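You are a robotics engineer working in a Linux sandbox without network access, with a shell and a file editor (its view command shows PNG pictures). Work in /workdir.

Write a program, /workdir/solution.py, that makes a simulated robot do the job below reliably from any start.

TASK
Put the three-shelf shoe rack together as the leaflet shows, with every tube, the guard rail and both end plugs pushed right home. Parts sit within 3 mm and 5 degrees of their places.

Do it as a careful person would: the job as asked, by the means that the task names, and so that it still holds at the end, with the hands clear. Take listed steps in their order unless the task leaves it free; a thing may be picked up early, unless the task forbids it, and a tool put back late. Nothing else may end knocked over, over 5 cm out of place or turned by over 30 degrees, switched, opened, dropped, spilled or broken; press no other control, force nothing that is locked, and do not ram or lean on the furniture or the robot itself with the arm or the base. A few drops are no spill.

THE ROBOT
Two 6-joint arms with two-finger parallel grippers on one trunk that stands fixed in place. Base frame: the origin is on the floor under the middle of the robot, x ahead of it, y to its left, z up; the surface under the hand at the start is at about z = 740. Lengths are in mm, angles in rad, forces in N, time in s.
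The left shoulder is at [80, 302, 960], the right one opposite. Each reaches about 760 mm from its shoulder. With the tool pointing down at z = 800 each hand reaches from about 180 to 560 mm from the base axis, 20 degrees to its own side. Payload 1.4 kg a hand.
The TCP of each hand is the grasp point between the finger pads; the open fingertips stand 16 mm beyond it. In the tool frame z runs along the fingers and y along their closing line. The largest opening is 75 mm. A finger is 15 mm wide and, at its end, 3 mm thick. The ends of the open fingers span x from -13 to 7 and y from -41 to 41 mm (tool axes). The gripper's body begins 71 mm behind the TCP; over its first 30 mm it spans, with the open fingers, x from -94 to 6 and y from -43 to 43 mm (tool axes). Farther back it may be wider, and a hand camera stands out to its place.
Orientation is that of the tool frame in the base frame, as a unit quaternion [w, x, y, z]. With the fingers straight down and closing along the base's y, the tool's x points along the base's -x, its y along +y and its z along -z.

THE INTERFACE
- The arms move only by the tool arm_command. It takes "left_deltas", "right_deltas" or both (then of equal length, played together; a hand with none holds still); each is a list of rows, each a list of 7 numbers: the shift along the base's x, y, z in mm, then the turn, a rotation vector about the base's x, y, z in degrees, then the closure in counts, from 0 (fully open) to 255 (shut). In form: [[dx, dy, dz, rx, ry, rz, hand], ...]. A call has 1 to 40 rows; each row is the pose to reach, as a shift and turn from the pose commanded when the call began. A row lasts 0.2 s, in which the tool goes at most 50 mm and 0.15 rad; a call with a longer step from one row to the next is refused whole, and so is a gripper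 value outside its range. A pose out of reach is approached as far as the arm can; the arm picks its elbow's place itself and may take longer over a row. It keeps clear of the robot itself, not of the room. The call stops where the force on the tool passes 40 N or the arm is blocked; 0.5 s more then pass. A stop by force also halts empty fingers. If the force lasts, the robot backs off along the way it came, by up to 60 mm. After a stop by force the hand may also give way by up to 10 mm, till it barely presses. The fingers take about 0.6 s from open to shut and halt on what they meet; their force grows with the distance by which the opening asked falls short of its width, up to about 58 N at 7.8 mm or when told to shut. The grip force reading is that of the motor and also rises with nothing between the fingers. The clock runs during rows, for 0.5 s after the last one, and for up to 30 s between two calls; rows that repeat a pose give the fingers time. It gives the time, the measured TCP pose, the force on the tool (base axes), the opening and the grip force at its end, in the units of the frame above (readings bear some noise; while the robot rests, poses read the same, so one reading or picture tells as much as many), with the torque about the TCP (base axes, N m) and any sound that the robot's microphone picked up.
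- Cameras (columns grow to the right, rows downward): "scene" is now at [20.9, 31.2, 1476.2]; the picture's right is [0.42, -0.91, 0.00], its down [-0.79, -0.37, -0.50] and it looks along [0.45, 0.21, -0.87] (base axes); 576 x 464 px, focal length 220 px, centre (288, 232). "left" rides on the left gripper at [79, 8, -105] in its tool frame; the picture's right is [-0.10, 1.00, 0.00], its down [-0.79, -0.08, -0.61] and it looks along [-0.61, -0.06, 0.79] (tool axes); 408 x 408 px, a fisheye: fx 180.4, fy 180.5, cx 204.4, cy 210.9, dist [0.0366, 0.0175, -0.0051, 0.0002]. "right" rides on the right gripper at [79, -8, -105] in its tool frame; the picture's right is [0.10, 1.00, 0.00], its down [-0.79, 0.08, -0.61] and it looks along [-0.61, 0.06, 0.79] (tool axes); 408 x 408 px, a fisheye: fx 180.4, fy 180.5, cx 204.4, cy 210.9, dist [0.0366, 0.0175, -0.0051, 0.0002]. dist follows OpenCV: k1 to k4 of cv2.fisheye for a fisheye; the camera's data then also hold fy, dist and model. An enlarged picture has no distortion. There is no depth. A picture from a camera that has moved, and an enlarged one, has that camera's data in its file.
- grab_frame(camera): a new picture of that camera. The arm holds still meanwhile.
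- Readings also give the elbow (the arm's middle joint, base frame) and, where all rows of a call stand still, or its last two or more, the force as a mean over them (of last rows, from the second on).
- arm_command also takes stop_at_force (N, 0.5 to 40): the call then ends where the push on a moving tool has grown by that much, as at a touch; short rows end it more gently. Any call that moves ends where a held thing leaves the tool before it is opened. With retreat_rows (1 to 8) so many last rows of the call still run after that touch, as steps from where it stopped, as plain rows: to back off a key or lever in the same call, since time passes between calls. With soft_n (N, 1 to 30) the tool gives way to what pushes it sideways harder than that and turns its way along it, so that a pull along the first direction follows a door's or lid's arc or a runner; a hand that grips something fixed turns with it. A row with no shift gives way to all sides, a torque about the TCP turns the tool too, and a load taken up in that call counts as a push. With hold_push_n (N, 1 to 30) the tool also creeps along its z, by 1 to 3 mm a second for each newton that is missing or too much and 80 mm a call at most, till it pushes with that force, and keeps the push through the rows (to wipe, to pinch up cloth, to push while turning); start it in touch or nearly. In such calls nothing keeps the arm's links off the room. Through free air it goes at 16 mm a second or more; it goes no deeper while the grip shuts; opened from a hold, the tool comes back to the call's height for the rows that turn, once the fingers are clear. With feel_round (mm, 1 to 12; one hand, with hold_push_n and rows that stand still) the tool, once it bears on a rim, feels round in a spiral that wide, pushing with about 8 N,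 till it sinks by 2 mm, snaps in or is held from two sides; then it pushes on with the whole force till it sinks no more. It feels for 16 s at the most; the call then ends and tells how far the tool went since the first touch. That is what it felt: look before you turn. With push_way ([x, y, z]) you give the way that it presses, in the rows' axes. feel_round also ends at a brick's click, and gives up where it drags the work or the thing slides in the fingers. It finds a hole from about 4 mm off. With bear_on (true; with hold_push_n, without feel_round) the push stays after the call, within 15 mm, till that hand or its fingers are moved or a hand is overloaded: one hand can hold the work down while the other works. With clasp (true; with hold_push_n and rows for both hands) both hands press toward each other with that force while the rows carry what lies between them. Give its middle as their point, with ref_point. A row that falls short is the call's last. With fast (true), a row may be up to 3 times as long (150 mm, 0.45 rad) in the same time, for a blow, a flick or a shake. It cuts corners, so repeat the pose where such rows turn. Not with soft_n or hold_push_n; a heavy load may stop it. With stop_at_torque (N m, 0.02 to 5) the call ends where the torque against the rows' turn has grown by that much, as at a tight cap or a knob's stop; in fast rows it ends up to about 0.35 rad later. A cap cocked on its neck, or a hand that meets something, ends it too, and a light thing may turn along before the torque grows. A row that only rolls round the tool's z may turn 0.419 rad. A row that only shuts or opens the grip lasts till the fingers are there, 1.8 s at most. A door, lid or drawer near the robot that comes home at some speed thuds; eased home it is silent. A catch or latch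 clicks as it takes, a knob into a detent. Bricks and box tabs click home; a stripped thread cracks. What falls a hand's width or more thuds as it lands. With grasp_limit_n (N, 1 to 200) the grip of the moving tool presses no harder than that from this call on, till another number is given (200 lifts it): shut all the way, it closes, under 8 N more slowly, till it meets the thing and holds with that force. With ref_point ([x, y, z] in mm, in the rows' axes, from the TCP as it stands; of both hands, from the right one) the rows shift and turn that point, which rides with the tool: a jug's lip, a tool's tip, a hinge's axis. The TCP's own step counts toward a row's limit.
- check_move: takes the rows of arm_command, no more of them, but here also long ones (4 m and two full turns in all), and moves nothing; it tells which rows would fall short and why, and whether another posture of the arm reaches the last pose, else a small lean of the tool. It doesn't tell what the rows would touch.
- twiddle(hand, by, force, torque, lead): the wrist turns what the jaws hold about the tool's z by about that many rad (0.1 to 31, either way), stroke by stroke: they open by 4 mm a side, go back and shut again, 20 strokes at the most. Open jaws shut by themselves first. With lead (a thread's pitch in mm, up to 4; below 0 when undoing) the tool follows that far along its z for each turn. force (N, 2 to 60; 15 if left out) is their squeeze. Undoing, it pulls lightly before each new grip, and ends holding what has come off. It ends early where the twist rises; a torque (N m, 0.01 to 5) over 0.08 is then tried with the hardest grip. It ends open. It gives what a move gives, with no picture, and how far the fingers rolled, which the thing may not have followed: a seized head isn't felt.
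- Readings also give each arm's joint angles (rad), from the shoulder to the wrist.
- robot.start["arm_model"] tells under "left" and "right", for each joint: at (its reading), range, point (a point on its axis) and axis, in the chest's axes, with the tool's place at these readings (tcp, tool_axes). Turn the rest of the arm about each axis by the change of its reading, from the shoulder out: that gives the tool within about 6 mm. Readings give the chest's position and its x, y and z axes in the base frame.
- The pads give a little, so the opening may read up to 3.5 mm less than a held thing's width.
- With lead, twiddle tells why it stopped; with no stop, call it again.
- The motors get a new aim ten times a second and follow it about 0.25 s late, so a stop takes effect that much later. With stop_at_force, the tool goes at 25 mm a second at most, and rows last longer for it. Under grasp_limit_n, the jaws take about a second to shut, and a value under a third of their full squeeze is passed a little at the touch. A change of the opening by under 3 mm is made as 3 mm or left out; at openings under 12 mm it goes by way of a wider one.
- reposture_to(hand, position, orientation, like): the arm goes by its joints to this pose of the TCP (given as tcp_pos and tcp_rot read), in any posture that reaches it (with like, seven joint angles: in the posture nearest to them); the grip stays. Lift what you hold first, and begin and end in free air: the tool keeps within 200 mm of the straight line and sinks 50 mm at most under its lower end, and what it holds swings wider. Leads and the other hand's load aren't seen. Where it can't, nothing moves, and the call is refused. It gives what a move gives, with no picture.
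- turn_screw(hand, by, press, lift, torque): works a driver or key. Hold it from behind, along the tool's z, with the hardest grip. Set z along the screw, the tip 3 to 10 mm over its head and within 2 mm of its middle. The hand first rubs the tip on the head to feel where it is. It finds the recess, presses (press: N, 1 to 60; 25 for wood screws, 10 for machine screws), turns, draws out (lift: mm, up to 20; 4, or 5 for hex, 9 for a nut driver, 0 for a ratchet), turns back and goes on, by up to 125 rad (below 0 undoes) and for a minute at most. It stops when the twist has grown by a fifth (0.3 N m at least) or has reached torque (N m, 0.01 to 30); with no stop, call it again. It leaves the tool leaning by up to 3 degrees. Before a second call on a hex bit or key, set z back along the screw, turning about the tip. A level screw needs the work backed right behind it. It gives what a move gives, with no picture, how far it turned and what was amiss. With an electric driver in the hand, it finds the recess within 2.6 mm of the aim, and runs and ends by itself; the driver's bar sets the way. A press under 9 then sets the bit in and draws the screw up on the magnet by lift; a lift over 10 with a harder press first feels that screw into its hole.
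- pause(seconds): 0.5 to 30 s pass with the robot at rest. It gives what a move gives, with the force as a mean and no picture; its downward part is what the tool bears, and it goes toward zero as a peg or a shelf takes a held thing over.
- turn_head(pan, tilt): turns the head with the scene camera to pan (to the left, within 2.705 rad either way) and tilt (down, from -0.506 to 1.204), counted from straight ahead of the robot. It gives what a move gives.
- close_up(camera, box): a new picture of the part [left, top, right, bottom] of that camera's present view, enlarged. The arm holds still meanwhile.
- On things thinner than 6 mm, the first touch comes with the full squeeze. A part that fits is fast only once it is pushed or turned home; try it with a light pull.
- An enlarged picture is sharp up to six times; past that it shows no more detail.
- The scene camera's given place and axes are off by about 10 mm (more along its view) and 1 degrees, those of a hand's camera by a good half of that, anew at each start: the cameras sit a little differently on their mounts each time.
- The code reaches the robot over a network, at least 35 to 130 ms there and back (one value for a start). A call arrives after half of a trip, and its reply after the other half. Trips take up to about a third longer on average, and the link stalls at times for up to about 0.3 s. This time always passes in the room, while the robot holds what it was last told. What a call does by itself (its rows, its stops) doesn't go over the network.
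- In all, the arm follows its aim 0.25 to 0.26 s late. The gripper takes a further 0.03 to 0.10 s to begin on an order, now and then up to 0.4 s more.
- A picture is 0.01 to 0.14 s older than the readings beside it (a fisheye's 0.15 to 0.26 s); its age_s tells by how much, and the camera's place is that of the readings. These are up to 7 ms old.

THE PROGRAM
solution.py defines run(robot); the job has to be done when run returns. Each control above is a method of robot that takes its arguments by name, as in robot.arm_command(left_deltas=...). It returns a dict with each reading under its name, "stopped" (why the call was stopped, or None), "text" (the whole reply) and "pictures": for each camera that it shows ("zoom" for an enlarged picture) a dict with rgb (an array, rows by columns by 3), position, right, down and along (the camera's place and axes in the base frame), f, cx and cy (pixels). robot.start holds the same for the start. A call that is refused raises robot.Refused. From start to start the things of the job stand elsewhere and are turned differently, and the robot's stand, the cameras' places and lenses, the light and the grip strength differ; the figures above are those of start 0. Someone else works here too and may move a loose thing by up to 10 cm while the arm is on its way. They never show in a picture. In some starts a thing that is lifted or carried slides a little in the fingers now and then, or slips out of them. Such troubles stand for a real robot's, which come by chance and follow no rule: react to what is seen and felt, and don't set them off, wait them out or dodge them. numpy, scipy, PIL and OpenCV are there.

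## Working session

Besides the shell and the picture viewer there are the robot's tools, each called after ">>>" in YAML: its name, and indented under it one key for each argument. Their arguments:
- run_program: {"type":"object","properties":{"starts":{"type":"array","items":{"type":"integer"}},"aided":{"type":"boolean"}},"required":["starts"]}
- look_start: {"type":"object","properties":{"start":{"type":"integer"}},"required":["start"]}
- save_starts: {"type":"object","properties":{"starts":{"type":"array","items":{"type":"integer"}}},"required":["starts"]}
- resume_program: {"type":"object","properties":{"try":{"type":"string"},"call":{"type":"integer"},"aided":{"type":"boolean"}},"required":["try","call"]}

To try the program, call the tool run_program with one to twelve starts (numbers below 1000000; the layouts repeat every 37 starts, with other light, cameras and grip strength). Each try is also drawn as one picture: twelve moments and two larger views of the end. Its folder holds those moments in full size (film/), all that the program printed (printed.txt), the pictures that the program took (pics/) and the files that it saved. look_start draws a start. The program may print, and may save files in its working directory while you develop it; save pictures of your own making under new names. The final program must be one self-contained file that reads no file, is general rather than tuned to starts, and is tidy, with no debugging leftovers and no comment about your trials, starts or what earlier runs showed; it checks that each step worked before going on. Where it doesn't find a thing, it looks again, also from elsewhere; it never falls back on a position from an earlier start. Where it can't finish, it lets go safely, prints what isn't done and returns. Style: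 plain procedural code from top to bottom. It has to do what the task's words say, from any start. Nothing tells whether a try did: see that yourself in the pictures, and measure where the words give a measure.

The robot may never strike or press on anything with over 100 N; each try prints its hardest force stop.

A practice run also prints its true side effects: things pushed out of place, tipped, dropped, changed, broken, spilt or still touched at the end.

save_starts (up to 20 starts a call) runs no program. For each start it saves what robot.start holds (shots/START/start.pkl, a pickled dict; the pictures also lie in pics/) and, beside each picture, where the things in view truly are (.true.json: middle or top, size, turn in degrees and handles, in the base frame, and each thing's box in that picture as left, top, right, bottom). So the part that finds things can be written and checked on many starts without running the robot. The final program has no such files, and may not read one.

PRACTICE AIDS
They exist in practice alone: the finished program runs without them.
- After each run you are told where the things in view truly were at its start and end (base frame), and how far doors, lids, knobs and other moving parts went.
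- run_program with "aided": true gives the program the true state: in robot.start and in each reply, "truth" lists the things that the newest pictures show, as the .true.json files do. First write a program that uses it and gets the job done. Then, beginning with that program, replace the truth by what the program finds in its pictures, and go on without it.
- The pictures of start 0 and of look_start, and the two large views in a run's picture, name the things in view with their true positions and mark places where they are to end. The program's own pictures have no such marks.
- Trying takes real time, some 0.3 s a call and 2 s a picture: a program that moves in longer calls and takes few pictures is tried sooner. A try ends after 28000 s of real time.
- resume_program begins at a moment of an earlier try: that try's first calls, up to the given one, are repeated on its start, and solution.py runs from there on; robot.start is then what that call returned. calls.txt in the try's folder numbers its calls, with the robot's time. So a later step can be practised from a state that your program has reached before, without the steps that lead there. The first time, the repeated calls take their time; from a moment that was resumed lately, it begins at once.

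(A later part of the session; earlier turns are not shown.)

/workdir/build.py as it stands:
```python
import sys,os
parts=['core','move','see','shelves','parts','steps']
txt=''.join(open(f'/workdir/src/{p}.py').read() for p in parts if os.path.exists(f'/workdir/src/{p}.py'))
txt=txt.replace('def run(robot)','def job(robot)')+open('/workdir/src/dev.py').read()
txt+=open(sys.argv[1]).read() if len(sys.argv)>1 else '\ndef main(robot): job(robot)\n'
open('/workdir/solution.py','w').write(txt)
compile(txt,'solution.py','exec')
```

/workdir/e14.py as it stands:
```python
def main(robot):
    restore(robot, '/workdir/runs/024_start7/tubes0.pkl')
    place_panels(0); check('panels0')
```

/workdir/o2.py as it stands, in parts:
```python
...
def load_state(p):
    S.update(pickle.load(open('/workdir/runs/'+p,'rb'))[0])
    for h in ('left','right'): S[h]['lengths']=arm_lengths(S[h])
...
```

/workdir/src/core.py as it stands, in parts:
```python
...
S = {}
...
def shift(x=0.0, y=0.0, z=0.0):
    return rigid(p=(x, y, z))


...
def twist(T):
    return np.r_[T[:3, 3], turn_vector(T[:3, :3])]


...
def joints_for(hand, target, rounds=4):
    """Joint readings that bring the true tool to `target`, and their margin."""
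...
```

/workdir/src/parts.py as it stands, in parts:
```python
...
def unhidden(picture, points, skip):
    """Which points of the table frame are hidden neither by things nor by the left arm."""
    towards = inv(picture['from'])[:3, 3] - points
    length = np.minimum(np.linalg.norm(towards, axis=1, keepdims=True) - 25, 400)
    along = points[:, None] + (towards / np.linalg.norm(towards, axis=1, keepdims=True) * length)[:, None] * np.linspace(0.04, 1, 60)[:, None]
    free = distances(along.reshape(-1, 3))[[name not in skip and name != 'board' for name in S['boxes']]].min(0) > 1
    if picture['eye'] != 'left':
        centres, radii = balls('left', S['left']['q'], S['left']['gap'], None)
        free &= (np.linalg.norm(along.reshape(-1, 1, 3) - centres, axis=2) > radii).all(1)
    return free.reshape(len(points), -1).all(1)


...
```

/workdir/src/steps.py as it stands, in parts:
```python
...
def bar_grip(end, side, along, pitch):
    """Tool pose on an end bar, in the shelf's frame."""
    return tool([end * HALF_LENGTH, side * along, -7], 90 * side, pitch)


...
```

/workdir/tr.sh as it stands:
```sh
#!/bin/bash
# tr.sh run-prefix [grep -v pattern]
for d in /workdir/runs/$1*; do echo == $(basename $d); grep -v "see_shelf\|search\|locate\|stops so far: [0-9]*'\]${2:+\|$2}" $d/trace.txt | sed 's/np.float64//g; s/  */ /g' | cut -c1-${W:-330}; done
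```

```bash
cd /workdir; cat src/steps.py; cat o2.py; cat mont.py
```

```text
# ---------------------------------------------------------------- what stands where

PITCH, SOCKET_DEPTH = 167.0, 18.0
TABLE_Z = 740.0


def map_things():
    """Rebuild the boxes that the arms keep clear of."""
    S['boxes'] = {}
    block('table', (100, -900, 600), (1400, 1400, TABLE_Z))
    block('pole', (-60, -45, 0), (30, 45, 1600))
    x0, x1, y0, y1 = S['work']
    block('beyond', (x1, -900, 0), (1400, 1400, 1500))
    block('right of the work', (x0, -900, 0), (1400, y0, 900))
    x0, x1, y0, y1 = S['board']
    block('board', (x0, y0, 0), (x1, y1, BOARD_Z + 27))
    for kind in ('loose', 'rack'):
        for k, T in enumerate(S[kind]):
            box((kind, k), T @ shift(z=-19), (HALF_LENGTH + 8, HALF_WIDTH + 8, 19))
    for k, T in enumerate(S['tubes']):
        box(('tube', k), T @ shift(z=-TUBE_LENGTH / 2), (5, 5, TUBE_LENGTH / 2))
    for k, T in enumerate(S['panels']):
        box(('panel', k), T @ shift(z=-PANEL_HEIGHT / 2), (HALF_WIDTH + 8, 8, PANEL_HEIGHT / 2))
    if S['rail'] is not None:
        box('rail', S['rail'] @ shift(z=-35), (HALF_LENGTH + 15, 5, 40))
    for level, k in S['posts']:
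        box(('post', level, k), post_top(level, k) @ shift(z=-TUBE_LENGTH / 2), (5, 5, TUBE_LENGTH / 2))
    for level, end in S['walls']:
        box(('wall', level, end), S['rack'][level] @ shift(end * HALF_LENGTH, 0, PANEL_HEIGHT / 2), (8, HALF_WIDTH + 8, PANEL_HEIGHT / 2))


def socket(level, k):
    return put(S['rack'][level], SOCKETS[k])


def post_top(level, k):
    return shift(*socket(level, k) + (TUBE_LENGTH - SOCKET_DEPTH) * UP)


def radial(hand, heading, radius, z, pitch, yaw=0.0, roll=0.0):
    """Tool pose given round the arm's foot."""
    a = np.radians(heading)
    p = np.r_[S[hand]['point'][0][:2] + radius * np.array([np.cos(a), np.sin(a)]), z]
    return tool(p, heading + yaw, pitch, roll)


def park(hand):
    target = radial(hand, 80 if hand == 'left' else -25, 270, 1060, 55)
    if np.abs(reach(hand, target) - S[hand]['q']).max() > 0.05:
        travel(hand, target)


def look_at_board():
    """Find the tubes, the panels and the rail's bar that are still to be used."""
    park('left')
    x0, x1, y0, y1 = S['board']
    pictures = [close_view('scene', [[x, y + dy, z] for x in (x0, x1) for dy in (-75, 75) for z in (760, 916)], 0)
                for y in np.linspace(y0 + 60, y1 - 60, 4)]
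    S['tubes'] = find_tubes(pictures, 8 - len(S['posts']))
    S['panels'] = find_panels(pictures, 4 - len(S['walls']))
    return pictures


def survey_table():
    right, middle, left = survey_shelves()
    S.update(rack=[middle], loose=[left, right], posts=[], walls=[], rail=None)
    corners = [put(T, SOCKETS) for T in (right, middle, left)]
    S['work'] = corners[0][:, 0].min() - 60, np.vstack(corners)[:, 0].max() + 90, corners[0][:, 1].min() - 45, corners[2][:, 1].max()
    S['board'] = corners[1][:, 0].min() - 250, corners[1][:, 0].min() - 25, corners[0][:, 1].max() + 80, corners[2][:, 1].min() - 20
    pictures = look_at_board()
    points = np.vstack([T[:3, 3] for T in S['tubes']] + [put(T, [side * HALF_WIDTH, 0, 0]) for T in S['panels'] for side in (-1, 1)])
    low, high = points.min(0), points.max(0)
    S['rail'] = find_bar(pictures, (low[0] - 110, low[0]), (low[1] + high[1]) / 2 - 18)
    S['board'] = S['rail'][0, 3] - 15, high[0] + 10, low[1] - 25, high[1] + 15
    map_things()


def learn_arms():
    """Show each hand's camera the shelves from several postures."""
    middle, left, right = [T @ PRINT_FACE for T in S['rack'] + S['loose']]
    ahead = 0.4 * (middle[0, 3] - 595)
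    views = dict(
        left=[(50, 380, 1030, 70, 0, 0, [left, middle]), (35, 520, 1020, 45, 25, -25, [left, middle]),
              (20, 400, 1050, 70, -40, 25, [middle, left]), (0, 520, 1010, 35, 0, 0, [middle, left]),
              (-10, 330, 1030, 60, 35, 30, [middle, left]), (-25, 520, 1000, 50, -30, -30, [right, middle]),
              (-45, 380, 1020, 72, 25, 0, [right, middle]), (-10, 400, 1060, 45, 0, -45, [middle, right])],
        right=[(25, 380, 1030, 70, 0, 0, [right, middle]), (35, 520, 1030, 45, 25, -25, [middle, right]),
               (45, 400, 1040, 70, -40, 25, [right, middle]), (15, 450, 1010, 45, 40, 30, [right, middle]),
               (30, 300, 1000, 50, 0, -35, [right, middle])])
    for hand in ('right', 'left'):
        for k, (heading, radius, z, pitch, yaw, roll, faces) in enumerate(views[hand]):
            travel(hand, radial(hand, heading, radius + ahead, z, pitch, yaw, roll))
            locate_hand(hand, faces, rough=k < 4)
        park(hand)
    for hand in ('left', 'right'):  # DEV
        x, sd = S[hand]['x'], np.sqrt(np.diag(S[hand]['cov']))  # DEV
        note(hand, 'off', np.degrees(x[OFFSET]), 'mount', x[MOUNT][:3], np.degrees(x[MOUNT][3:]), 'foot', x[FOOT][:3], np.degrees(x[FOOT][3:]))  # DEV


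def get_ready(robot):
    S.update(robot=robot, lenses=robot.start['pictures'], boxes={})
    block('not yet seen', (120, -900, 0), (1400, 1400, 920))
    for hand in ('left', 'right'):
        start_arm(hand)
    for hand in ('right', 'left'):
        park(hand)
    call('turn_head', pan=0.42, tilt=0.9)
    S['scene'] = camera_pose(whole_view('scene'))
    survey_table()
    learn_arms()


# ---------------------------------------------------------------- gripping

def grip(hand, G, opening, rise, width, check=None):
    """Come down on the grip pose G from `rise` above it and shut the fingers. Says whether they hold that width."""
    fingers(hand, opening, 2)
    travel(hand, shift(z=rise) @ G)
    if check is not None and not check():
        return False
    settle(hand, shift(z=rise) @ G, within=(1.2, 3))
    line(hand, G, 10, touch=True)
    if np.linalg.norm(where(hand)[:3, 3] - G[:3, 3]) < 6:
        settle(hand, G, within=(1.0, 1.2), tries=2)
        if width[0] < fingers(hand, 0) < width[1]:
            return True
    note('grip failed', S[hand]['gap'], where(hand)[:3, 3] - G[:3, 3])  # DEV
    fingers(hand, opening)
    line(hand, shift(z=rise) @ G, 15)
    return False


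def let_go(hand, opening):
    S[hand]['held'] = None
    fingers(hand, opening)


# ---------------------------------------------------------------- the base shelf

SHELF_LOAD = 2.0, np.array([0, 0, -15.0]), np.insert(grid(-201, 201, -103, 103, 33.5, -19).reshape(-1, 3), 3, 19, axis=1)
BAR_WIDTH = (10.0, 16.0)


def bar_grip(end, side, along, pitch):
    """Tool pose on an end bar, in the shelf's frame."""
    return tool([end * HALF_LENGTH, side * along, -7], 90 * side, pitch)


def see_rack():
    """Bring the rack's pose up to date from its uppermost shelf. Says how far it has moved."""
    old = S['rack'][-1]
    new = see_shelf_on(old, old[2, 3])
    if new is None:
        park('left')
        for guess in search_print(whole_view('scene'), old[2, 3], old)[:1]:
            new = see_shelf_on(guess, old[2, 3], rough=True)
    if new is None:
        raise Failed('the rack is not to be seen')
    S['rack'] = [levelled(new) @ inv(old) @ T for T in S['rack']]
    map_things()
    return np.linalg.norm(put(new, SOCKETS) - put(old, SOCKETS), axis=1).max()


def base_place():
    """Where the base shelf has to lie for the left hand to reach its far sockets, or None if it does."""
    T, foot = S['rack'][0], S['left']['point'][0] + S['left']['x'][FOOT][:3]
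    far = np.linalg.norm((put(T, SOCKETS) - foot)[:, :2], axis=1).max()
    beside = max([put(L, SOCKETS)[:, 1].max() for L in S['loose'] if L[1, 3] < T[1, 3]], default=-1e3)
    y = max(foot[1], beside + HALF_LENGTH + 30)
    x = max(S['board'][1] + HALF_WIDTH + 28, min(T[0, 3], foot[0] + 500))
    place = flat(x, y, RIM_Z, np.copysign(np.pi / 2, yaw_of(T)))
    return place if far > max(655, np.linalg.norm((put(place, SOCKETS) - foot)[:, :2], axis=1).max() + 6) else None


def bring_base_near():
    for _ in range(3):
        see_rack()
        T, place = S['rack'][0], base_place()
        if place is None:
            return
        aside = shift(y=place[1, 3] - T[1, 3]) @ flat(*T[:3, 3], yaw_of(place))
        grips = [(abs(along) / 500, bar_grip(end, side, along, pitch)) for end in (-1, 1) for side in (-1, 1)
                 for along in range(-60, 40, 12) for pitch in range(35, 66, 5) if side * T[0, 1] > 0]
        G, worth = easiest(grips, lambda G, least: ease('left', [T @ G, aside @ G, place @ G, shift(z=40) @ T @ G], 28,
                                                        skip=[('rack', 0), 'table'], least=least))
        note('base', twist(T), twist(place), 'grip', twist(G), worth)  # DEV
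        if worth < 0:
            raise Failed('no grip on the base shelf is within reach')
        if grip('left', T @ G, 28, 40, BAR_WIDTH, lambda: see_rack() < 3):
            S['left']['held'] = load(inv(where('left')) @ T, *SHELF_LOAD)
            for pose in (T, aside, place):
                line('left', tool_for('left', shift(z=6) @ pose), 12)
                state('carry')  # DEV
            S['left']['held']['weight'] = 0
            line('left', tool_for('left', place), 6, touch=True)
            let_go('left', 28)
            S['rack'] = [place]
            map_things()
            line('left', shift(z=45) @ where('left'), 15)


# ---------------------------------------------------------------- the tubes

TUBE_LOAD = 0.2, np.array([0, 0, -80.0]), np.insert(np.linspace([0, 0, -5], [0, 0, -160], 12), 3, 6, axis=1)
TUBE_TIP = np.array([0, 0, -TUBE_LENGTH])
TUBE_WIDTH = (7.0, 10.5)


def hover_height(G, point):
    """How far over a socket a tip has to stay for the hand's camera to see the whole rim."""
    down = unit(point - put(G @ S['left']['mount'], [0, 0, 0]))
    return 8 + 17 * abs(down[2]) / np.linalg.norm(down[:2])


def plan_tube(level, k):
    """Which tube to take and how, and the tool pose that seats it in socket k."""
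    mouth, top = socket(level, k), post_top(level, k)[:3, 3]
    out, view = bearing('left', mouth), np.degrees(np.arctan2(*(mouth - S['scene'][:3, 3])[1::-1]))
    front = min(T[0, 3] for T in S['tubes'])
    plans = {}

    def rate_place(G, least):
        hover = shift(z=SOCKET_DEPTH + hover_height(G, mouth)) @ G
        sight = 0.7 + 0.3 * max(-1, in_sight('left', hover, mouth, [('rack', level), 'board']))
        return min(ease('left', [hover, G, G @ shift(z=-45)], 24, least=least), 1) * sight if sight > least else -9

    def rate_pick(option, least):
        n, G, depth = option
        return ease('left', [G, shift(z=depth + 24) @ G, shift(z=TUBE_LENGTH + 20) @ G], 24, skip=[('tube', n)], least=least)

    def rate(option, least):
        depth, pitch = option
        places = [(abs(yaw) / 300 + max(0, 30 - abs(out + yaw - view)) / 60, tool(top - depth * UP, out + yaw, pitch))
                  for yaw in (0, -12, 12, -24, 24, -40, 40, 55)]
        place, placing = easiest(places, rate_place, least)
        if place is None:
            return -9
        picks = [(abs(yaw) / 400 + (T[0, 3] - front) / 150, (n, tool(T[:3, 3] - depth * UP, bearing('left', T[:3, 3]) + yaw, pitch), depth))
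                 for n, T in enumerate(S['tubes']) for yaw in (0, -15, 15, -30, 30, -45, 45, -60, 60)]
        pick, picking = easiest(picks, rate_pick, least)
        plans[option] = pick, place
        return min(placing, picking) if pick else -9

    best, worth = easiest([(abs(pitch - 50) / 300 + (depth - 32) / 300, (depth, pitch)) for depth in (32, 50, 70)
                           for pitch in range(5, 70, 5)], rate, -0.3)
    note('plan tube', level, k, best, worth)  # DEV
    if best is None:
        raise Failed('no tube can be brought to a socket')
    return (*plans[best][0], plans[best][1])


def rod_is_there(T, radius, skip):
    """Check a standing tube or sleeve (its top at T) with the hand's camera, and let the arm learn from it."""
    picture = close_view('left', put(T, [[0, 0, 6], [0, 0, -55]]), 14)
    belief = dict(T=T, cov=spread(2.2, [1.5, 1.5, 0.01]))
    there = see_sides(belief, picture, [0, 0, -6], [0, 0, -60], radius, skip)
    if there and see_end(belief, picture, np.zeros(3), UP, radius, skip):
        learn_point('left', picture, T[:3, 3], belief['T'][:3, 3])
    told('there', belief, T)  # DEV
    return there


def see_tube_over(level, k):
    """Measure the held tube against a socket, with the hand's camera and the scene camera."""
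    T, mouth, skip = held_at('left'), socket(level, k), [('rack', level)]
    near = close_view('left', [mouth - 3 * UP, put(T, [0, 0, -115])], 12)
    far = close_view('scene', [mouth, put(T, [0, 0, -60])], 18)
    sight_mouth('left', near, mouth, SOCKET_MOUTH)
    belief = held_belief('left', [3, 2, 3], [0.5, 2, 0.5])
    T = belief['T']  # DEV
    seen = see_sides(belief, near, [0, 0, -155], [0, 0, -112], TUBE_RADIUS, skip)
    see_end(belief, near, TUBE_TIP, -UP, TUBE_RADIUS, skip)
    add_arm_doubt(belief, 'left')
    seen |= see_sides(belief, far, [0, 0, -155], [0, 0, -60], TUBE_RADIUS, skip)
    see_end(belief, far, TUBE_TIP, -UP, TUBE_RADIUS, skip)
    told('tube', belief, T, TUBE_TIP)  # DEV
    seen_held('left', belief['T'])
    return seen


def upright_at(T, point, own=(0, 0, 0)):
    """The pose T, stood upright by the least turn and moved so that its own point lies at `point`."""
    T = rigid(turn(np.cross(T[:3, 2], UP)) @ T[:3, :3])
    return shift(*point - put(T, own)) @ T


def insert_tube(level, k, rise):
    """Lower the held tube into socket k. Says whether it stands on the socket's floor."""
    for offset in ((0, 0), (0, 0), (3.5, 0), (-3.5, 0), (0, 3.5), (0, -3.5)):
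        if see_rack() > 8:
            return False
        see_tube_over(level, k)
        mouth, tip = socket(level, k) + [*offset, 0], put(S['left']['held']['pose'], TUBE_TIP)
        at_mouth = tool_for('left', upright_at(held_at('left'), mouth, TUBE_TIP))
        line('left', shift(z=6) @ at_mouth, 8)
        e = settle('left', shift(z=5) @ at_mouth, tip)
        line('left', shift(z=-14) @ at_mouth, 3.5, touch=True)
        depth = mouth[2] - put(where('left'), tip)[2]
        note('insert', e, put(where('left'), tip) - mouth)  # DEV
        if depth > 6:
            line('left', shift(z=-SOCKET_DEPTH - 10) @ at_mouth, 5, touch=True)
            depth = mouth[2] - put(where('left'), tip)[2]
            note('  deeper', put(where('left'), tip) - mouth)  # DEV
            if abs(depth - SOCKET_DEPTH) < 5:
                return True
        line('left', shift(z=rise) @ at_mouth, 8)
    return False


def place_tube(level, k):
    n, G, depth, place = plan_tube(level, k)
    T = S['tubes'][n]
    if not grip('left', G, 24, depth + 24, TUBE_WIDTH, lambda: rod_is_there(T, TUBE_RADIUS, [('tube', n)])):
        look_at_board()
        map_things()
        return False
    S['left']['held'] = load(inv(where('left')) @ T, *TUBE_LOAD)
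    del S['tubes'][n]
    map_things()
    line('left', shift(z=35) @ where('left'), 12)
    line('left', shift(z=TUBE_LENGTH + 20) @ G, 30)
    rise = hover_height(place, socket(level, k))
    travel('left', shift(z=SOCKET_DEPTH + rise) @ place)
    if not insert_tube(level, k, rise):
        raise Failed('a tube does not go into its socket')
    line('left', shift(z=0.5) @ where('left'), 5, touch=True)
    let_go('left', 24)
    S['posts'].append((level, k))
    map_things()
    back_off('left')
    return True


def place_tubes(level):
    for k in np.argsort([-socket(level, k)[0] for k in range(4)]):
        for _ in range(3):
            if place_tube(level, k):
                break


# ---------------------------------------------------------------- the panels

PANEL_LOAD = 0.6, np.array([0, 0, -60.0]), np.insert(grid(-112, 112, -112, -10, 17).reshape(-1, 3)[:, [0, 2, 1]], 3, 10, axis=1)
NEAR_SLEEVE, FAR_SLEEVE = np.array([-HALF_WIDTH, 0, 0]), np.array([HALF_WIDTH, 0, 0])
SLEEVE_DOWN = np.array([0, 0, -PANEL_HEIGHT])
SLEEVE_WIDTH = (12.0, 17.0)


def end_sockets(level, end):
    """The near and the far socket at one end of a shelf."""
    return sorted((k for k in range(4) if SOCKETS[k, 0] * end > 0), key=lambda k: socket(level, k)[0])


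def see_posts(level, ks):
    """Where the tops of some standing tubes are; None for one that is not seen."""
    tops = []
    for k in ks:
        T = post_top(level, k)
        picture = close_view('scene', put(T, [[0, 0, 0], [0, 0, -40]]), 20)
        belief = dict(T=T, cov=spread([2, 2, 0.05], 0.01))
        tops.append(belief['T'][:3, 3] if see_mouth(belief, picture, np.zeros(3), TUBE_MOUTH, [('post', level, k)]) else None)
        told('post', belief, T)  # DEV
    return tops


def panel_between(near, far):
    """Pose of an upright panel whose sleeves' lower ends are at these points."""
    return flat(*(near + far) / 2 - SLEEVE_DOWN, np.arctan2(*(far - near)[1::-1]))


def see_standing_panel(n):
    """Exact pose of a panel on the board, which may lean, or None."""
    T, skip = S['panels'][n], [('panel', k) for k in range(4)]
    picture = close_view('scene', put(T, [NEAR_SLEEVE, FAR_SLEEVE, NEAR_SLEEVE + SLEEVE_DOWN]), 20)
    belief = dict(T=T, cov=spread([2, 2, 0.5], [4, 0.1, 1]))
    seen = [see_mouth(belief, picture, sleeve, SLEEVE_MOUTH, skip) for sleeve in (NEAR_SLEEVE, FAR_SLEEVE)]
    see_sides(belief, picture, NEAR_SLEEVE - 12 * UP, NEAR_SLEEVE - 100 * UP, SLEEVE_RADIUS, list(S['boxes']))
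    told('standing', belief, T)  # DEV
    return belief['T'] if all(seen) else None


def plan_panel(seat):
    """Which panel to take, and the tool's pose in its frame, for a panel that is to sit at `seat`."""
    hover = shift(z=TUBE_LENGTH - SOCKET_DEPTH + 28) @ seat
    front = min(T[0, 3] for T in S['panels'])

    def rate(option, least):
        n, G = option
        T, skip = S['panels'][n], [('panel', k) for k in range(4)]
        placing = ease('left', [hover @ G, seat @ G, seat @ G @ shift(z=-45)], 26, skip=[name for name in S['boxes'] if name[0] == 'post'], least=least)
        return min(placing, ease('left', [T @ G, shift(z=40) @ T @ G, shift(z=150) @ T @ G], 26, skip=skip, least=least)) if placing > least else -9

    best, worth = easiest([((T[0, 3] - front) / 200 + abs(pitch - 45) / 300, (n, tool(NEAR_SLEEVE - 13 * UP, 0, pitch)))
                           for n, T in enumerate(S['panels']) for pitch in range(15, 75, 5)], rate, -0.3)
    if best is None:
        raise Failed('no panel can be brought to the rack')
    note('plan panel', best[0], np.degrees(np.arcsin(-best[1][2, 2])), worth)  # DEV
    return best


def see_panel_over(near, level):
    """Measure the held panel against the top of the near tube."""
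    T, skip = held_at('left'), [name for name in S['boxes'] if name[0] == 'post']
    close = close_view('left', [near, put(T, NEAR_SLEEVE - 60 * UP)], 14)
    whole = close_view('scene', put(T, [NEAR_SLEEVE - 30 * UP, FAR_SLEEVE, NEAR_SLEEVE + SLEEVE_DOWN, FAR_SLEEVE + SLEEVE_DOWN]), 25)
    sight_mouth('left', close, near, TUBE_MOUTH)
    belief = held_belief('left', [2.5, 2, 2.5], [1, 1.5, 1])
    T = belief['T']  # DEV
    see_sides(belief, close, NEAR_SLEEVE - 115 * UP, NEAR_SLEEVE - 60 * UP, SLEEVE_RADIUS, skip)
    see_end(belief, close, NEAR_SLEEVE + SLEEVE_DOWN, -UP, SLEEVE_RADIUS, skip)
    add_arm_doubt(belief, 'left')
    seen = see_mouth(belief, whole, FAR_SLEEVE, SLEEVE_MOUTH, skip)
    for sleeve in (NEAR_SLEEVE, FAR_SLEEVE):
        see_sides(belief, whole, sleeve - 115 * UP, sleeve - 12 * UP, SLEEVE_RADIUS, skip)
    see_end(belief, whole, NEAR_SLEEVE + SLEEVE_DOWN, -UP, SLEEVE_RADIUS, skip)
    told('panel', belief, T, NEAR_SLEEVE + SLEEVE_DOWN, FAR_SLEEVE + SLEEVE_DOWN)  # DEV
    seen_held('left', belief['T'])
    return seen


def slide_panel_on(level, near, far):
    """Thread the held panel's sleeves over two tubes, the near one first. Says whether it went down."""
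    level_pose = panel_between(near, far)
    tilted = about(near, level_pose[:3, 1] * -0.03) @ level_pose
    for _ in range(3):
        see_panel_over(near, level)
        tip = put(S['left']['held']['pose'], NEAR_SLEEVE + SLEEVE_DOWN)
        line('left', tool_for('left', shift(z=6) @ tilted), 8)
        e = settle('left', tool_for('left', shift(z=4) @ tilted), tip, within=(0.6, 2))
        note('panel above', e, put(held_at('left'), FAR_SLEEVE + SLEEVE_DOWN) - far)  # DEV
        for depth, pose in ((6, tilted), (25, level_pose)):
            line('left', tool_for('left', shift(z=-depth) @ pose), 3, touch=True)
            note('panel down', depth, put(held_at('left'), NEAR_SLEEVE + SLEEVE_DOWN) - near, put(held_at('left'), FAR_SLEEVE + SLEEVE_DOWN) - far)  # DEV
        close_view('scene', put(held_at('left'), [NEAR_SLEEVE, FAR_SLEEVE, NEAR_SLEEVE + SLEEVE_DOWN, FAR_SLEEVE + SLEEVE_DOWN]), 25)  # DEV
        if put(held_at('left'), [NEAR_SLEEVE + SLEEVE_DOWN, FAR_SLEEVE + SLEEVE_DOWN])[:, 2].max() < near[2] - 15:
            return True
        line('left', tool_for('left', shift(z=28) @ level_pose), 8)
    return False


def place_panel(level, end):
    park('left')
    see_rack()
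    ks = end_sockets(level, end)
    near, far = see_posts(level, ks)
    seat = panel_between(*[socket(level, k) for k in ks])
    n, G = plan_panel(seat)
    T = see_standing_panel(n)
    if T is None or not grip('left', T @ G, 26, 38, SLEEVE_WIDTH, lambda: rod_is_there(T @ shift(*NEAR_SLEEVE), SLEEVE_RADIUS, [('panel', k) for k in range(4)])):
        look_at_board()
        map_things()
        return False
    S['left']['held'] = load(inv(where('left')) @ T, *PANEL_LOAD)
    del S['panels'][n]
    map_things()
    line('left', shift(z=35) @ T @ G, 10)
    line('left', shift(z=150) @ T @ G, 25)
    travel('left', tool_for('left', shift(z=28) @ panel_between(near, far)))
    if not slide_panel_on(level, near, far):
        raise Failed('a panel does not go over its tubes')
    line('left', tool_for('left', shift(z=-3) @ seat), 15, touch=True)
    note('panel seated', put(held_at('left'), [NEAR_SLEEVE + SLEEVE_DOWN, FAR_SLEEVE + SLEEVE_DOWN]) - [socket(level, k) for k in ks])  # DEV
    let_go('left', 26)
    S['walls'].append((level, end))
    map_things()
    back_off('left')
    return True


def place_panels(level):
    for end in sorted((-1, 1), key=lambda end: put(S['rack'][level], [end, 0, 0])[1]):
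        for _ in range(3):
            if place_panel(level, end):
                break
# offline access to the program's functions
import sys,os,pickle
src=''.join(open(f'/workdir/src/{p}.py').read() for p in ['core','move','see','shelves','parts','steps'] if os.path.exists(f'/workdir/src/{p}.py'))
exec(src.replace('def run(robot)','def job(robot)')); exec(open('/workdir/src/dev.py').read())
from PIL import Image
def load_state(p):
    S.update(pickle.load(open('/workdir/runs/'+p,'rb'))[0])
    for h in ('left','right'): S[h]['lengths']=arm_lengths(S[h])
def tile(ims,cols,out='/workdir/tmp/a.png'):
    h=max(i.shape[0] for i in ims);w=max(i.shape[1] for i in ims)
    M=np.zeros((h*((len(ims)+cols-1)//cols),w*cols,3),np.uint8)
    for k,i in enumerate(ims):
        if i.ndim==2: i=np.dstack([i]*3)
        M[k//cols*h:k//cols*h+i.shape[0],k%cols*w:k%cols*w+i.shape[1]]=np.clip(i,0,255)
    Image.fromarray(M).save(out)
import json,glob
def pics(run):
    """pictures of a run, in order, with call number n, C (camera-from-table), tool poses"""
    log=pickle.load(open(f'/workdir/runs/{run}/log.pkl','rb'))
    es=[e for e in log if 'pic' in e]
    fs=sorted(glob.glob(f'/workdir/runs/{run}/pics/*.png'),key=lambda f:int(os.path.basename(f).split('_')[0]))
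    fs=[f for f in fs if not os.path.basename(f).startswith('000')]
    fs=fs[len(fs)-len(es):]
    out=[]
    for e,f in zip(es,fs):
        p=dict(e['pic']);p['rgb']=np.array(Image.open(f).convert('RGB'));p['n']=e['n'];p['C']=p['from']=e.get('C');p['tool']=e.get('tool');p['file']=f;p['truth']=e.get('truth');out.append(p)
    return out
def load_log(run): return pickle.load(open(f'/workdir/runs/{run}/log.pkl','rb'))
def mark(p,P,im=None,col=(0,255,0),r=2,C=None):
    im=p['rgb'].copy() if im is None else im
    for u in pixels(p,put(p['C'] if C is None else C,np.reshape(P,(-1,3)))):
        if np.abs(u).max()<5000: cv2.circle(im,tuple(int(round(v*16-8)) for v in u),int(r*16),col,1,cv2.LINE_AA,4)
    return im
def outline(p,T,z0,z1,r,im,col=(0,255,0),C=None):
    C=p['C'] if C is None else C
    X=C@T;e=inv(X)[:3,3];side=unit(np.cross([0,0,1],e))
    for s in (-1,1): mark(p,put(T,np.linspace([0,0,z0],[0,0,z1],14)+s*r*side),im,col,0.5,C)
    a=np.linspace(0,6.28,16)
    for z in (z0,z1): mark(p,put(T,np.c_[r*np.cos(a),r*np.sin(a),a*0+z]),im,col,0.5,C)
    return im
import sys
from PIL import Image, ImageDraw
def mont(out,files,cols=2,scale=1.0):
    ims=[Image.open(f).convert('RGB') for f in files]
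    ims=[i.resize((int(i.width*scale),int(i.height*scale)),Image.LANCZOS) for i in ims]
    w=max(i.width for i in ims);h=max(i.height for i in ims)
    rows=(len(ims)+cols-1)//cols
    M=Image.new('RGB',(w*cols,h*rows))
    d=ImageDraw.Draw(M)
    for k,i in enumerate(ims):
        M.paste(i,((k%cols)*w,(k//cols)*h)); d.text(((k%cols)*w+3,(k//cols)*h+3),files[k].split('/')[-1],fill=(0,255,0))
    M.save(out)
if __name__=='__main__':
    mont(sys.argv[1],sys.argv[4:],int(sys.argv[2]),float(sys.argv[3]))
```

```bash
cd /workdir; python3 - <<'E'
s=open('src/parts.py').read()
s=s.replace("for name in S['boxes']]].min(0) > 1","for name in S['boxes']]].min(0, initial=99) > 1")
open('src/parts.py','w').write(s)
E
python3 build.py e14.py
```

```text
(no output)
```

>>> resume_program:
  try: "024_start7"
  call: 174
  aided: true

```text
start 7: the program ran to its end; ended at 360 s after 54 calls; force stops 0; side effects: none; picture: runs/026_start7/film.png
truly, at the start (base frame, mm): printed rack shelf middle [645.0, 340.0, 759.0], turned -90.0 degrees; printed rack shelf middle [550.0, 750.0, 759.0], turned 0.0 degrees; printed rack shelf middle [550.0, -70.0, 759.0], turned 0.0 degrees; upright rack tube middle [409.0, 294.0, 833.0], turned -90.0 degrees; upright rack tube middle [409.0, 243.0, 833.0], turned -90.0 degrees; upright rack tube middle [409.0, 191.0, 833.0], turned -90.0 degrees; upright rack tube middle [409.0, 138.0, 833.0], turned -90.0 degrees; upright rack tube middle [465.0, 294.0, 833.0], turned -90.0 degrees; upright rack tube middle [465.0, 242.0, 833.0], turned -90.0 degrees; upright rack tube middle [465.0, 191.0, 833.0], turned -90.0 degrees; upright rack tube middle [465.0, 138.0, 833.0], turned -90.0 degrees; stiff rack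 panel middle [359.0, 465.0, 812.0], turned -90.0 degrees; stiff rack panel middle [396.0, 465.0, 812.0], turned -90.0 degrees; stiff rack panel middle [433.0, 465.0, 812.0], turned -90.0 degrees; stiff rack panel middle [470.0, 465.0, 812.0], turned -90.0 degrees; rack end plug middle [359.0, 260.0, 766.0], turned -90.0 degrees
truly, at the end (base frame, mm): printed rack shelf middle [628.0, 303.0, 759.0], turned -90.0 degrees; printed rack shelf middle [550.0, 750.0, 759.0], turned 0.0 degrees; printed rack shelf middle [550.0, -70.0, 759.0], turned 0.0 degrees; upright rack tube middle [743.0, 92.0, 842.0], turned -117.0 degrees; upright rack tube middle [741.0, 515.0, 842.0], turned -75.0 degrees; upright rack tube middle [515.0, 91.0, 842.0], turned -97.0 degrees; upright rack tube middle [513.0, 514.0, 842.0], turned 14.0 degrees; upright rack tube middle [465.0, 294.0, 833.0], turned -90.0 degrees; upright rack tube middle [465.0, 242.0, 833.0], turned -90.0 degrees; upright rack tube middle [465.0, 191.0, 833.0], turned -90.0 degrees; upright rack tube middle [465.0, 138.0, 833.0], turned -90.0 degrees; stiff rack panel middle [630.0, 91.0, 839.0], turned -180.0 degrees; stiff rack panel middle [627.0, 515.0, 839.0], turned 180.0 degrees; stiff rack panel middle [433.0, 465.0, 812.0], turned -90.0 degrees; stiff rack panel middle [470.0, 465.0, 812.0], turned -90.0 degrees; bent guard rail middle [321.0, 340.0, 792.0], turned -90.0 degrees
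```

```bash
cd /workdir; ./tr.sh 026
```

```text
== 026_start7
[176 0s] post scene mouth 1.00 s0 turn [0. 0. 0.] moved [ 0.39 -0.83 0. ] sd [0.4 0.3 0. ]
[177 0s] post scene mouth 1.00 s0 turn [0. 0. 0.] moved [ 0.11 -0.13 0. ] sd [0.5 0.3 0. ]
[177 0s] plan panel 1 55.00 0.89
[178 0s] standing scene mouth 0.87 s0|scene mouth 0.68 s2|scene sides 2.2 s3 turn [-0.36 -0.06 0.17] moved [-0.13 0.08 0.21] sd [0.4 0.4 0.5]
[181 275s] there left sides 2.1 s0|left end 2.8 s0 turn [ 0.44 -0.08 -0. ] moved [ 0.05 -0.22 -0.97] sd [1.5 0.3 0.9]
[186 289s] missed by left [ 2.74 -0.79 5.98] [-0.77 -0.22 0.36]
[188 289s] panel sight 0.98 [3.73 2.94 0. ]|left sides 2.1 s5|left end 3.3 s0|scene sides 1.6 s3|scene end 3.4 s0 turn [-0.34 -0.52 0.02] moved [ 2.36 -0.37 0.42] sd [1.4 0.3 1.7] moved [ 2.35 -0.26 2.48] sd [1.4 4.1 4. ]
[193 297s] panel above [0.43 0.69 0.32] [-0.42 -0.69 11.33]
[194 299s] panel down 6 [-0.25 -0.53 -6.35] [-0.09 -1.63 1.2 ]
[195 302s] panel down 25 [ -0.98 -0.09 -27.41] [ -0.71 -0.02 -28.06]
[197 305s] panel seated [[ 2.54 -0.07 -1.36]
 [ 2.53 1.07 -0.37]]
[199 308s] missed by left [-1.8 0.41 -4.42] [ 0.19 0.49 -0.09]
[202 315s] post scene mouth 1.00 s0 turn [0. 0. 0.] moved [-0.45 0. -0. ] sd [0.4 0.4 0. ]
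[203 315s] post scene mouth 1.00 s0 turn [0. 0. 0.] moved [ 0.21 -0.67 -0. ] sd [0.5 0.4 0. ]
[203 315s] plan panel 0 55.00 0.97
[204 315s] standing scene mouth 0.86 s0|scene mouth 0.70 s0|scene sides 2.2 s2 turn [-0.22 -0. 0.34] moved [-0.19 -0.44 -0.01] sd [0.4 0.4 0.5]
[207 321s] there left sides 1.7 s2|left end 2.7 s0 turn [ 0.16 -0.53 0. ] moved [ 0.27 1.31 -1.16] sd [1.6 0.3 0.9]
[215 338s] panel sight 0.64 [ 1.71 -2.95 0. ]|left sides 1.7 s0|left end 3.1 s0|scene mouth 0.47 s- NO|scene sides 1.9 s15|scene sides 1.4 s9|scene end 3.5 s0 turn [-0.18 0.05 0.44] moved [-1.27 1.29 0.54] sd [1.2 1.1 1.3] moved [-1.27 3.05 0.36] sd [1.2 0.8 1.9]
[220 344s] panel above [ 1.2 -1.07 1.52] [-1.62 2.57 8.59]
[221 346s] panel down 6 [ 1.25 0.18 -4.99] [ 0.49 -0.03 1.97]
[222 349s] panel down 25 [ 0.36 2.31 -25.19] [ -0.29 2.28 -25.48]
[224 352s] panel seated [[ 0.24 0.94 0.43]
 [ 0.24 0.15 -0.46]]
[228 360s] shelf [630.89 292.58 759. ] -89.67
[228 360s] TRUE printed rack shelf [631.47 292.36 759. ] yaw -90.18 tilt 0 [740.0, 778.0]
[228 360s] post 0 3 [-0.38 -0.83 -0. ]
[228 360s] post 0 1 [ 1.34 -0.62 -0. ]
[228 360s] post 0 2 [-0.19 0.18 -0. ]
[228 360s] post 0 0 [ 1.54 0.39 -0. ]
[228 360s] TRUE stiff rack panel [632.82 80.35 839. ] yaw -180.18 tilt 0 [778.0, 900.0]
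[228 360s] TRUE stiff rack panel [631.13 504.36 839. ] yaw 179.82 tilt 0 [778.0, 900.0]
[228 360s] CHECK panels0 at call 228
```

View /workdir/runs/026_start7/film.png

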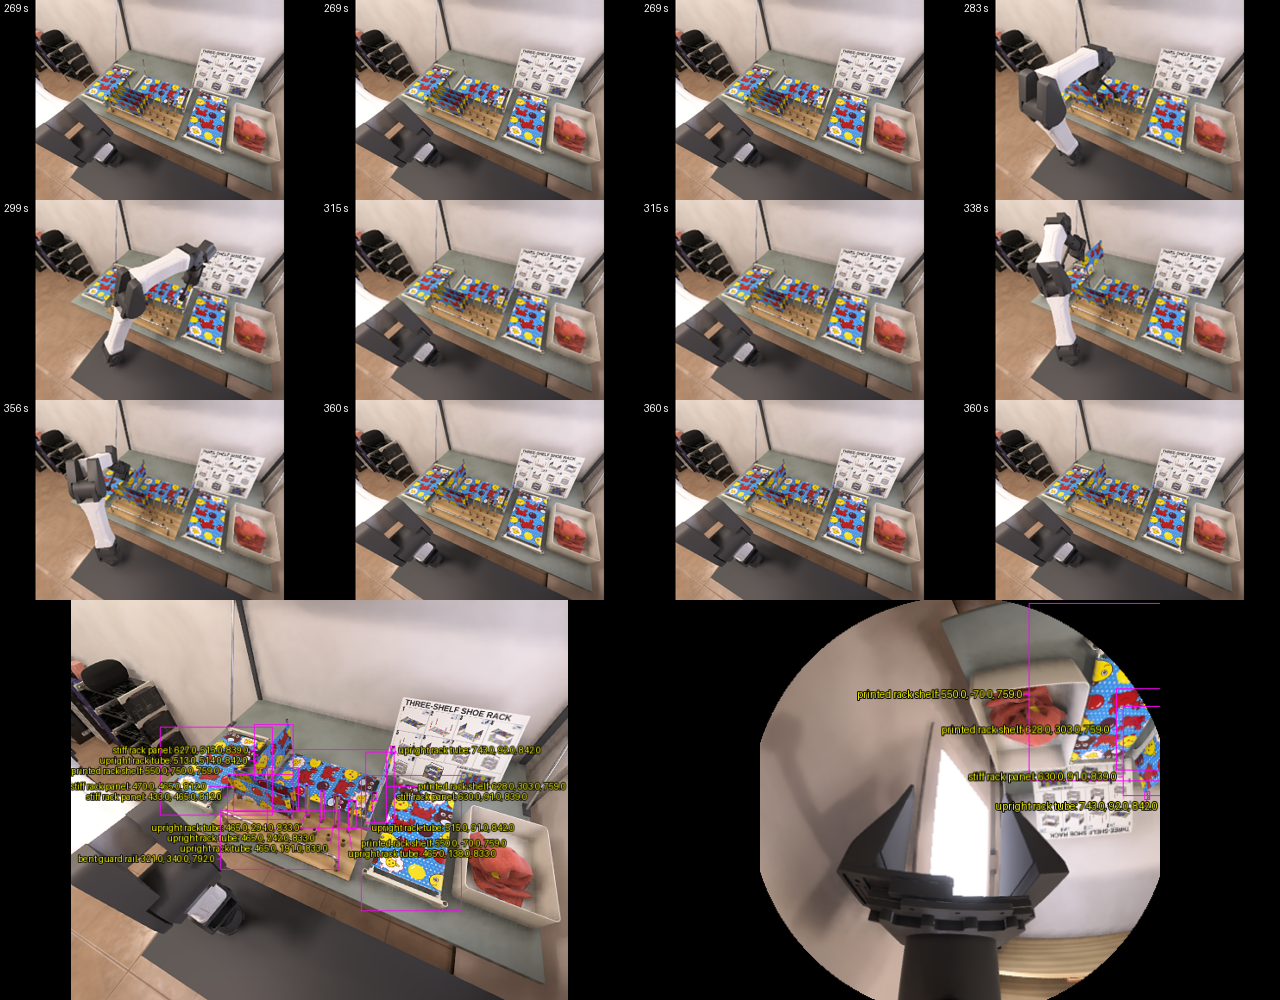

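```bash
cd /workdir; cat > tmp/f1.py <<'E'
exec(open('/workdir/o2.py').read())
load_state('026_start7/panels0.pkl')
print([twist(T) for T in S['rack']+S['loose']], S['left']['point'][0], S['right']['point'][0], S['left']['lengths'])
base=S['rack'][0]
for dx in (0,-50,-100,-150):
  for hand,n in (('left',0),('right',1),('left',1)):
    for level in (1,2):
        T=shift(x=dx)@S['loose'][n]; seat=shift(x=min(0,dx+30),z=167*level)@base
        best=[]
        for end in (-1,1):
          for side in (-1,1):
            for along in range(-72,73,12):
              for pitch in range(20,131,5):
                G=bar_grip(end,side,along,pitch)
                m=[joints_for(hand,X@G,2)[1] for X in (T,shift(z=40)@T,seat,shift(z=40)@seat)]
                best.append((min(m),end,side,along,pitch,np.round(m,2)))
        best.sort(key=lambda b:-b[0]); print(dx,hand,n,level,best[0], [b for b in best if b[4]>=35 and abs(b[3])<50][0])
E
python3 tmp/f1.py | sed 's/np.float64//g'
```

```text
[array([630.89, 292.58, 778.  ,   0.  ,   0.  ,  -1.57]), array([554.79, 739.62, 778.  ,   0.  ,  -0.  ,  -0.  ]), array([552.22, -80.56, 778.  ,   0.  ,   0.  ,  -0.  ])] [ 60. 300. 919.] [  60. -300.  919.] ((264.04662467071995), (252.2706086725126), (73.96332159527005), (166.31482805208486), (43.97274093636315), (19.96246477767713), (0.24004906121096847), (-1.0))
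0 left 0 1 ((0.9024044668175115), -1, 1, -60, 35, array([0.9 , 0.9 , 1.06, 0.93])) ((0.8539731439861435), -1, 1, -48, 35, array([0.92, 0.92, 0.99, 0.85]))
0 left 0 2 ((0.5050758854946433), -1, 1, -48, 20, array([0.51, 0.63, 0.75, 0.53])) ((-0.04789314210558955), -1, 1, -48, 35, array([ 0.92,  0.92,  0.21, -0.05]))
0 right 1 1 ((-1.6157353822000184), 1, 1, 48, 20, array([-1.62, -1.61, -0.26, -0.36])) ((-1.8170808510609773), 1, 1, -24, 35, array([-1.79, -1.82, -0.21, -0.35]))
0 right 1 2 ((-1.6157353822000184), 1, 1, 48, 20, array([-1.62, -1.61, -0.88, -1.11])) ((-1.8170808510609773), 1, 1, -24, 35, array([-1.79, -1.82, -1.  , -1.26]))
0 left 1 1 ((-0.557006076771795), -1, 1, -60, 75, array([-0.56, -0.56, -0.33, -0.52])) ((-0.5586610855428726), -1, 1, -36, 70, array([-0.56, -0.56, -0.35, -0.54]))
0 left 1 2 ((-0.7010126640522998), -1, -1, 0, 120, array([-0.64, -0.65, -0.7 , -0.7 ])) ((-0.7010126640522998), -1, -1, 0, 120, array([-0.64, -0.65, -0.7 , -0.7 ]))
-50 left 0 1 ((0.8861290193808569), -1, 1, -36, 35, array([0.89, 0.89, 1.04, 0.9 ])) ((0.8861290193808569), -1, 1, -36, 35, array([0.89, 0.89, 1.04, 0.9 ]))
-50 left 0 2 ((0.5105245967114671), -1, 1, -60, 25, array([0.52, 0.67, 0.75, 0.51])) ((0.06774929859904688), -1, 1, -48, 35, array([0.84, 0.85, 0.33, 0.07]))
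-50 right 1 1 ((-0.9904517929075729), 1, 1, 36, 20, array([-0.99, -0.99, -0.02, -0.12])) ((-1.1832770985265435), 1, 1, -24, 35, array([-1.16, -1.18, -0.07, -0.21]))
-50 right 1 2 ((-0.9904517929075729), 1, 1, 36, 20, array([-0.99, -0.99, -0.64, -0.87])) ((-1.1832770985265435), 1, 1, -24, 35, array([-1.16, -1.18, -0.86, -1.13]))
-50 left 1 1 ((-0.6131101310779346), -1, -1, 72, 100, array([-0.41, -0.46, -0.61, -0.61])) ((-0.6210616863934262), -1, 1, -36, 75, array([-0.62, -0.62, -0.37, -0.56]))
-50 left 1 2 ((-0.6315851626234896), -1, -1, 48, 110, array([-0.55, -0.58, -0.63, -0.63])) ((-0.6315851626234896), -1, -1, 48, 110, array([-0.55, -0.58, -0.63, -0.63]))
-100 left 0 1 ((0.89841034425233), -1, 1, -12, 40, array([0.92, 0.94, 1.05, 0.9 ])) ((0.89841034425233), -1, 1, -12, 40, array([0.92, 0.94, 1.05, 0.9 ]))
-100 left 0 2 ((0.5589193704007892), -1, 1, -60, 30, array([0.57, 0.61, 0.82, 0.56])) ((0.32437068733592667), -1, 1, -48, 35, array([0.71, 0.72, 0.59, 0.32]))
-100 right 1 1 ((-0.41522704123583365), 1, 1, 36, 20, array([-0.42, -0.41,  0.31,  0.21])) ((-0.5984507861995607), 1, 1, -24, 35, array([-0.57, -0.6 ,  0.23,  0.09]))
-100 right 1 2 ((-0.4231680865134096), 1, 1, 12, 20, array([-0.42, -0.42, -0.17, -0.4 ])) ((-0.6380403646734876), 1, -1, 36, 130, array([-0.64, -0.64, -0.34, -0.6 ]))
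-100 left 1 1 ((-0.5449472356313438), -1, -1, 72, 105, array([-0.43, -0.47, -0.54, -0.54])) ((-0.5710213320413815), -1, -1, 48, 110, array([-0.37, -0.4 , -0.57, -0.57]))
-100 left 1 2 ((-0.5492530432040401), -1, -1, 72, 105, array([-0.43, -0.47, -0.55, -0.55])) ((-0.5748966006182954), -1, -1, 48, 110, array([-0.37, -0.4 , -0.57, -0.57]))
-150 left 0 1 ((0.9767654379026299), -1, 1, 24, 40, array([0.98, 1.  , 1.13, 0.98])) ((0.9767654379026299), -1, 1, 24, 40, array([0.98, 1.  , 1.13, 0.98]))
-150 left 0 2 ((0.5662789282169272), -1, 1, -12, 30, array([0.58, 0.69, 0.82, 0.57])) ((0.5339170383070266), -1, 1, -48, 35, array([0.61, 0.61, 0.8 , 0.53]))
-150 right 1 1 ((0.10900828186130908), 1, 1, 24, 20, array([0.11, 0.11, 0.66, 0.56])) ((-0.06266336197662108), 1, 1, -24, 35, array([-0.04, -0.06,  0.49,  0.34]))
-150 right 1 2 ((0.03724254929452932), 1, 1, -36, 20, array([0.04, 0.04, 0.28, 0.04])) ((-0.3325517152717489), 1, -1, 48, 130, array([-0.1 , -0.1 , -0.22, -0.33]))
-150 left 1 1 ((-0.46863543410535113), -1, -1, 72, 105, array([-0.3 , -0.34, -0.47, -0.47])) ((-0.49563519031679304), -1, -1, 48, 115, array([-0.42, -0.45, -0.49, -0.5 ]))
-150 left 1 2 ((-0.47387769131711144), -1, -1, 72, 105, array([-0.3 , -0.34, -0.47, -0.47])) ((-0.5007479318602095), -1, -1, 48, 115, array([-0.42, -0.45, -0.5 , -0.5 ]))
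```

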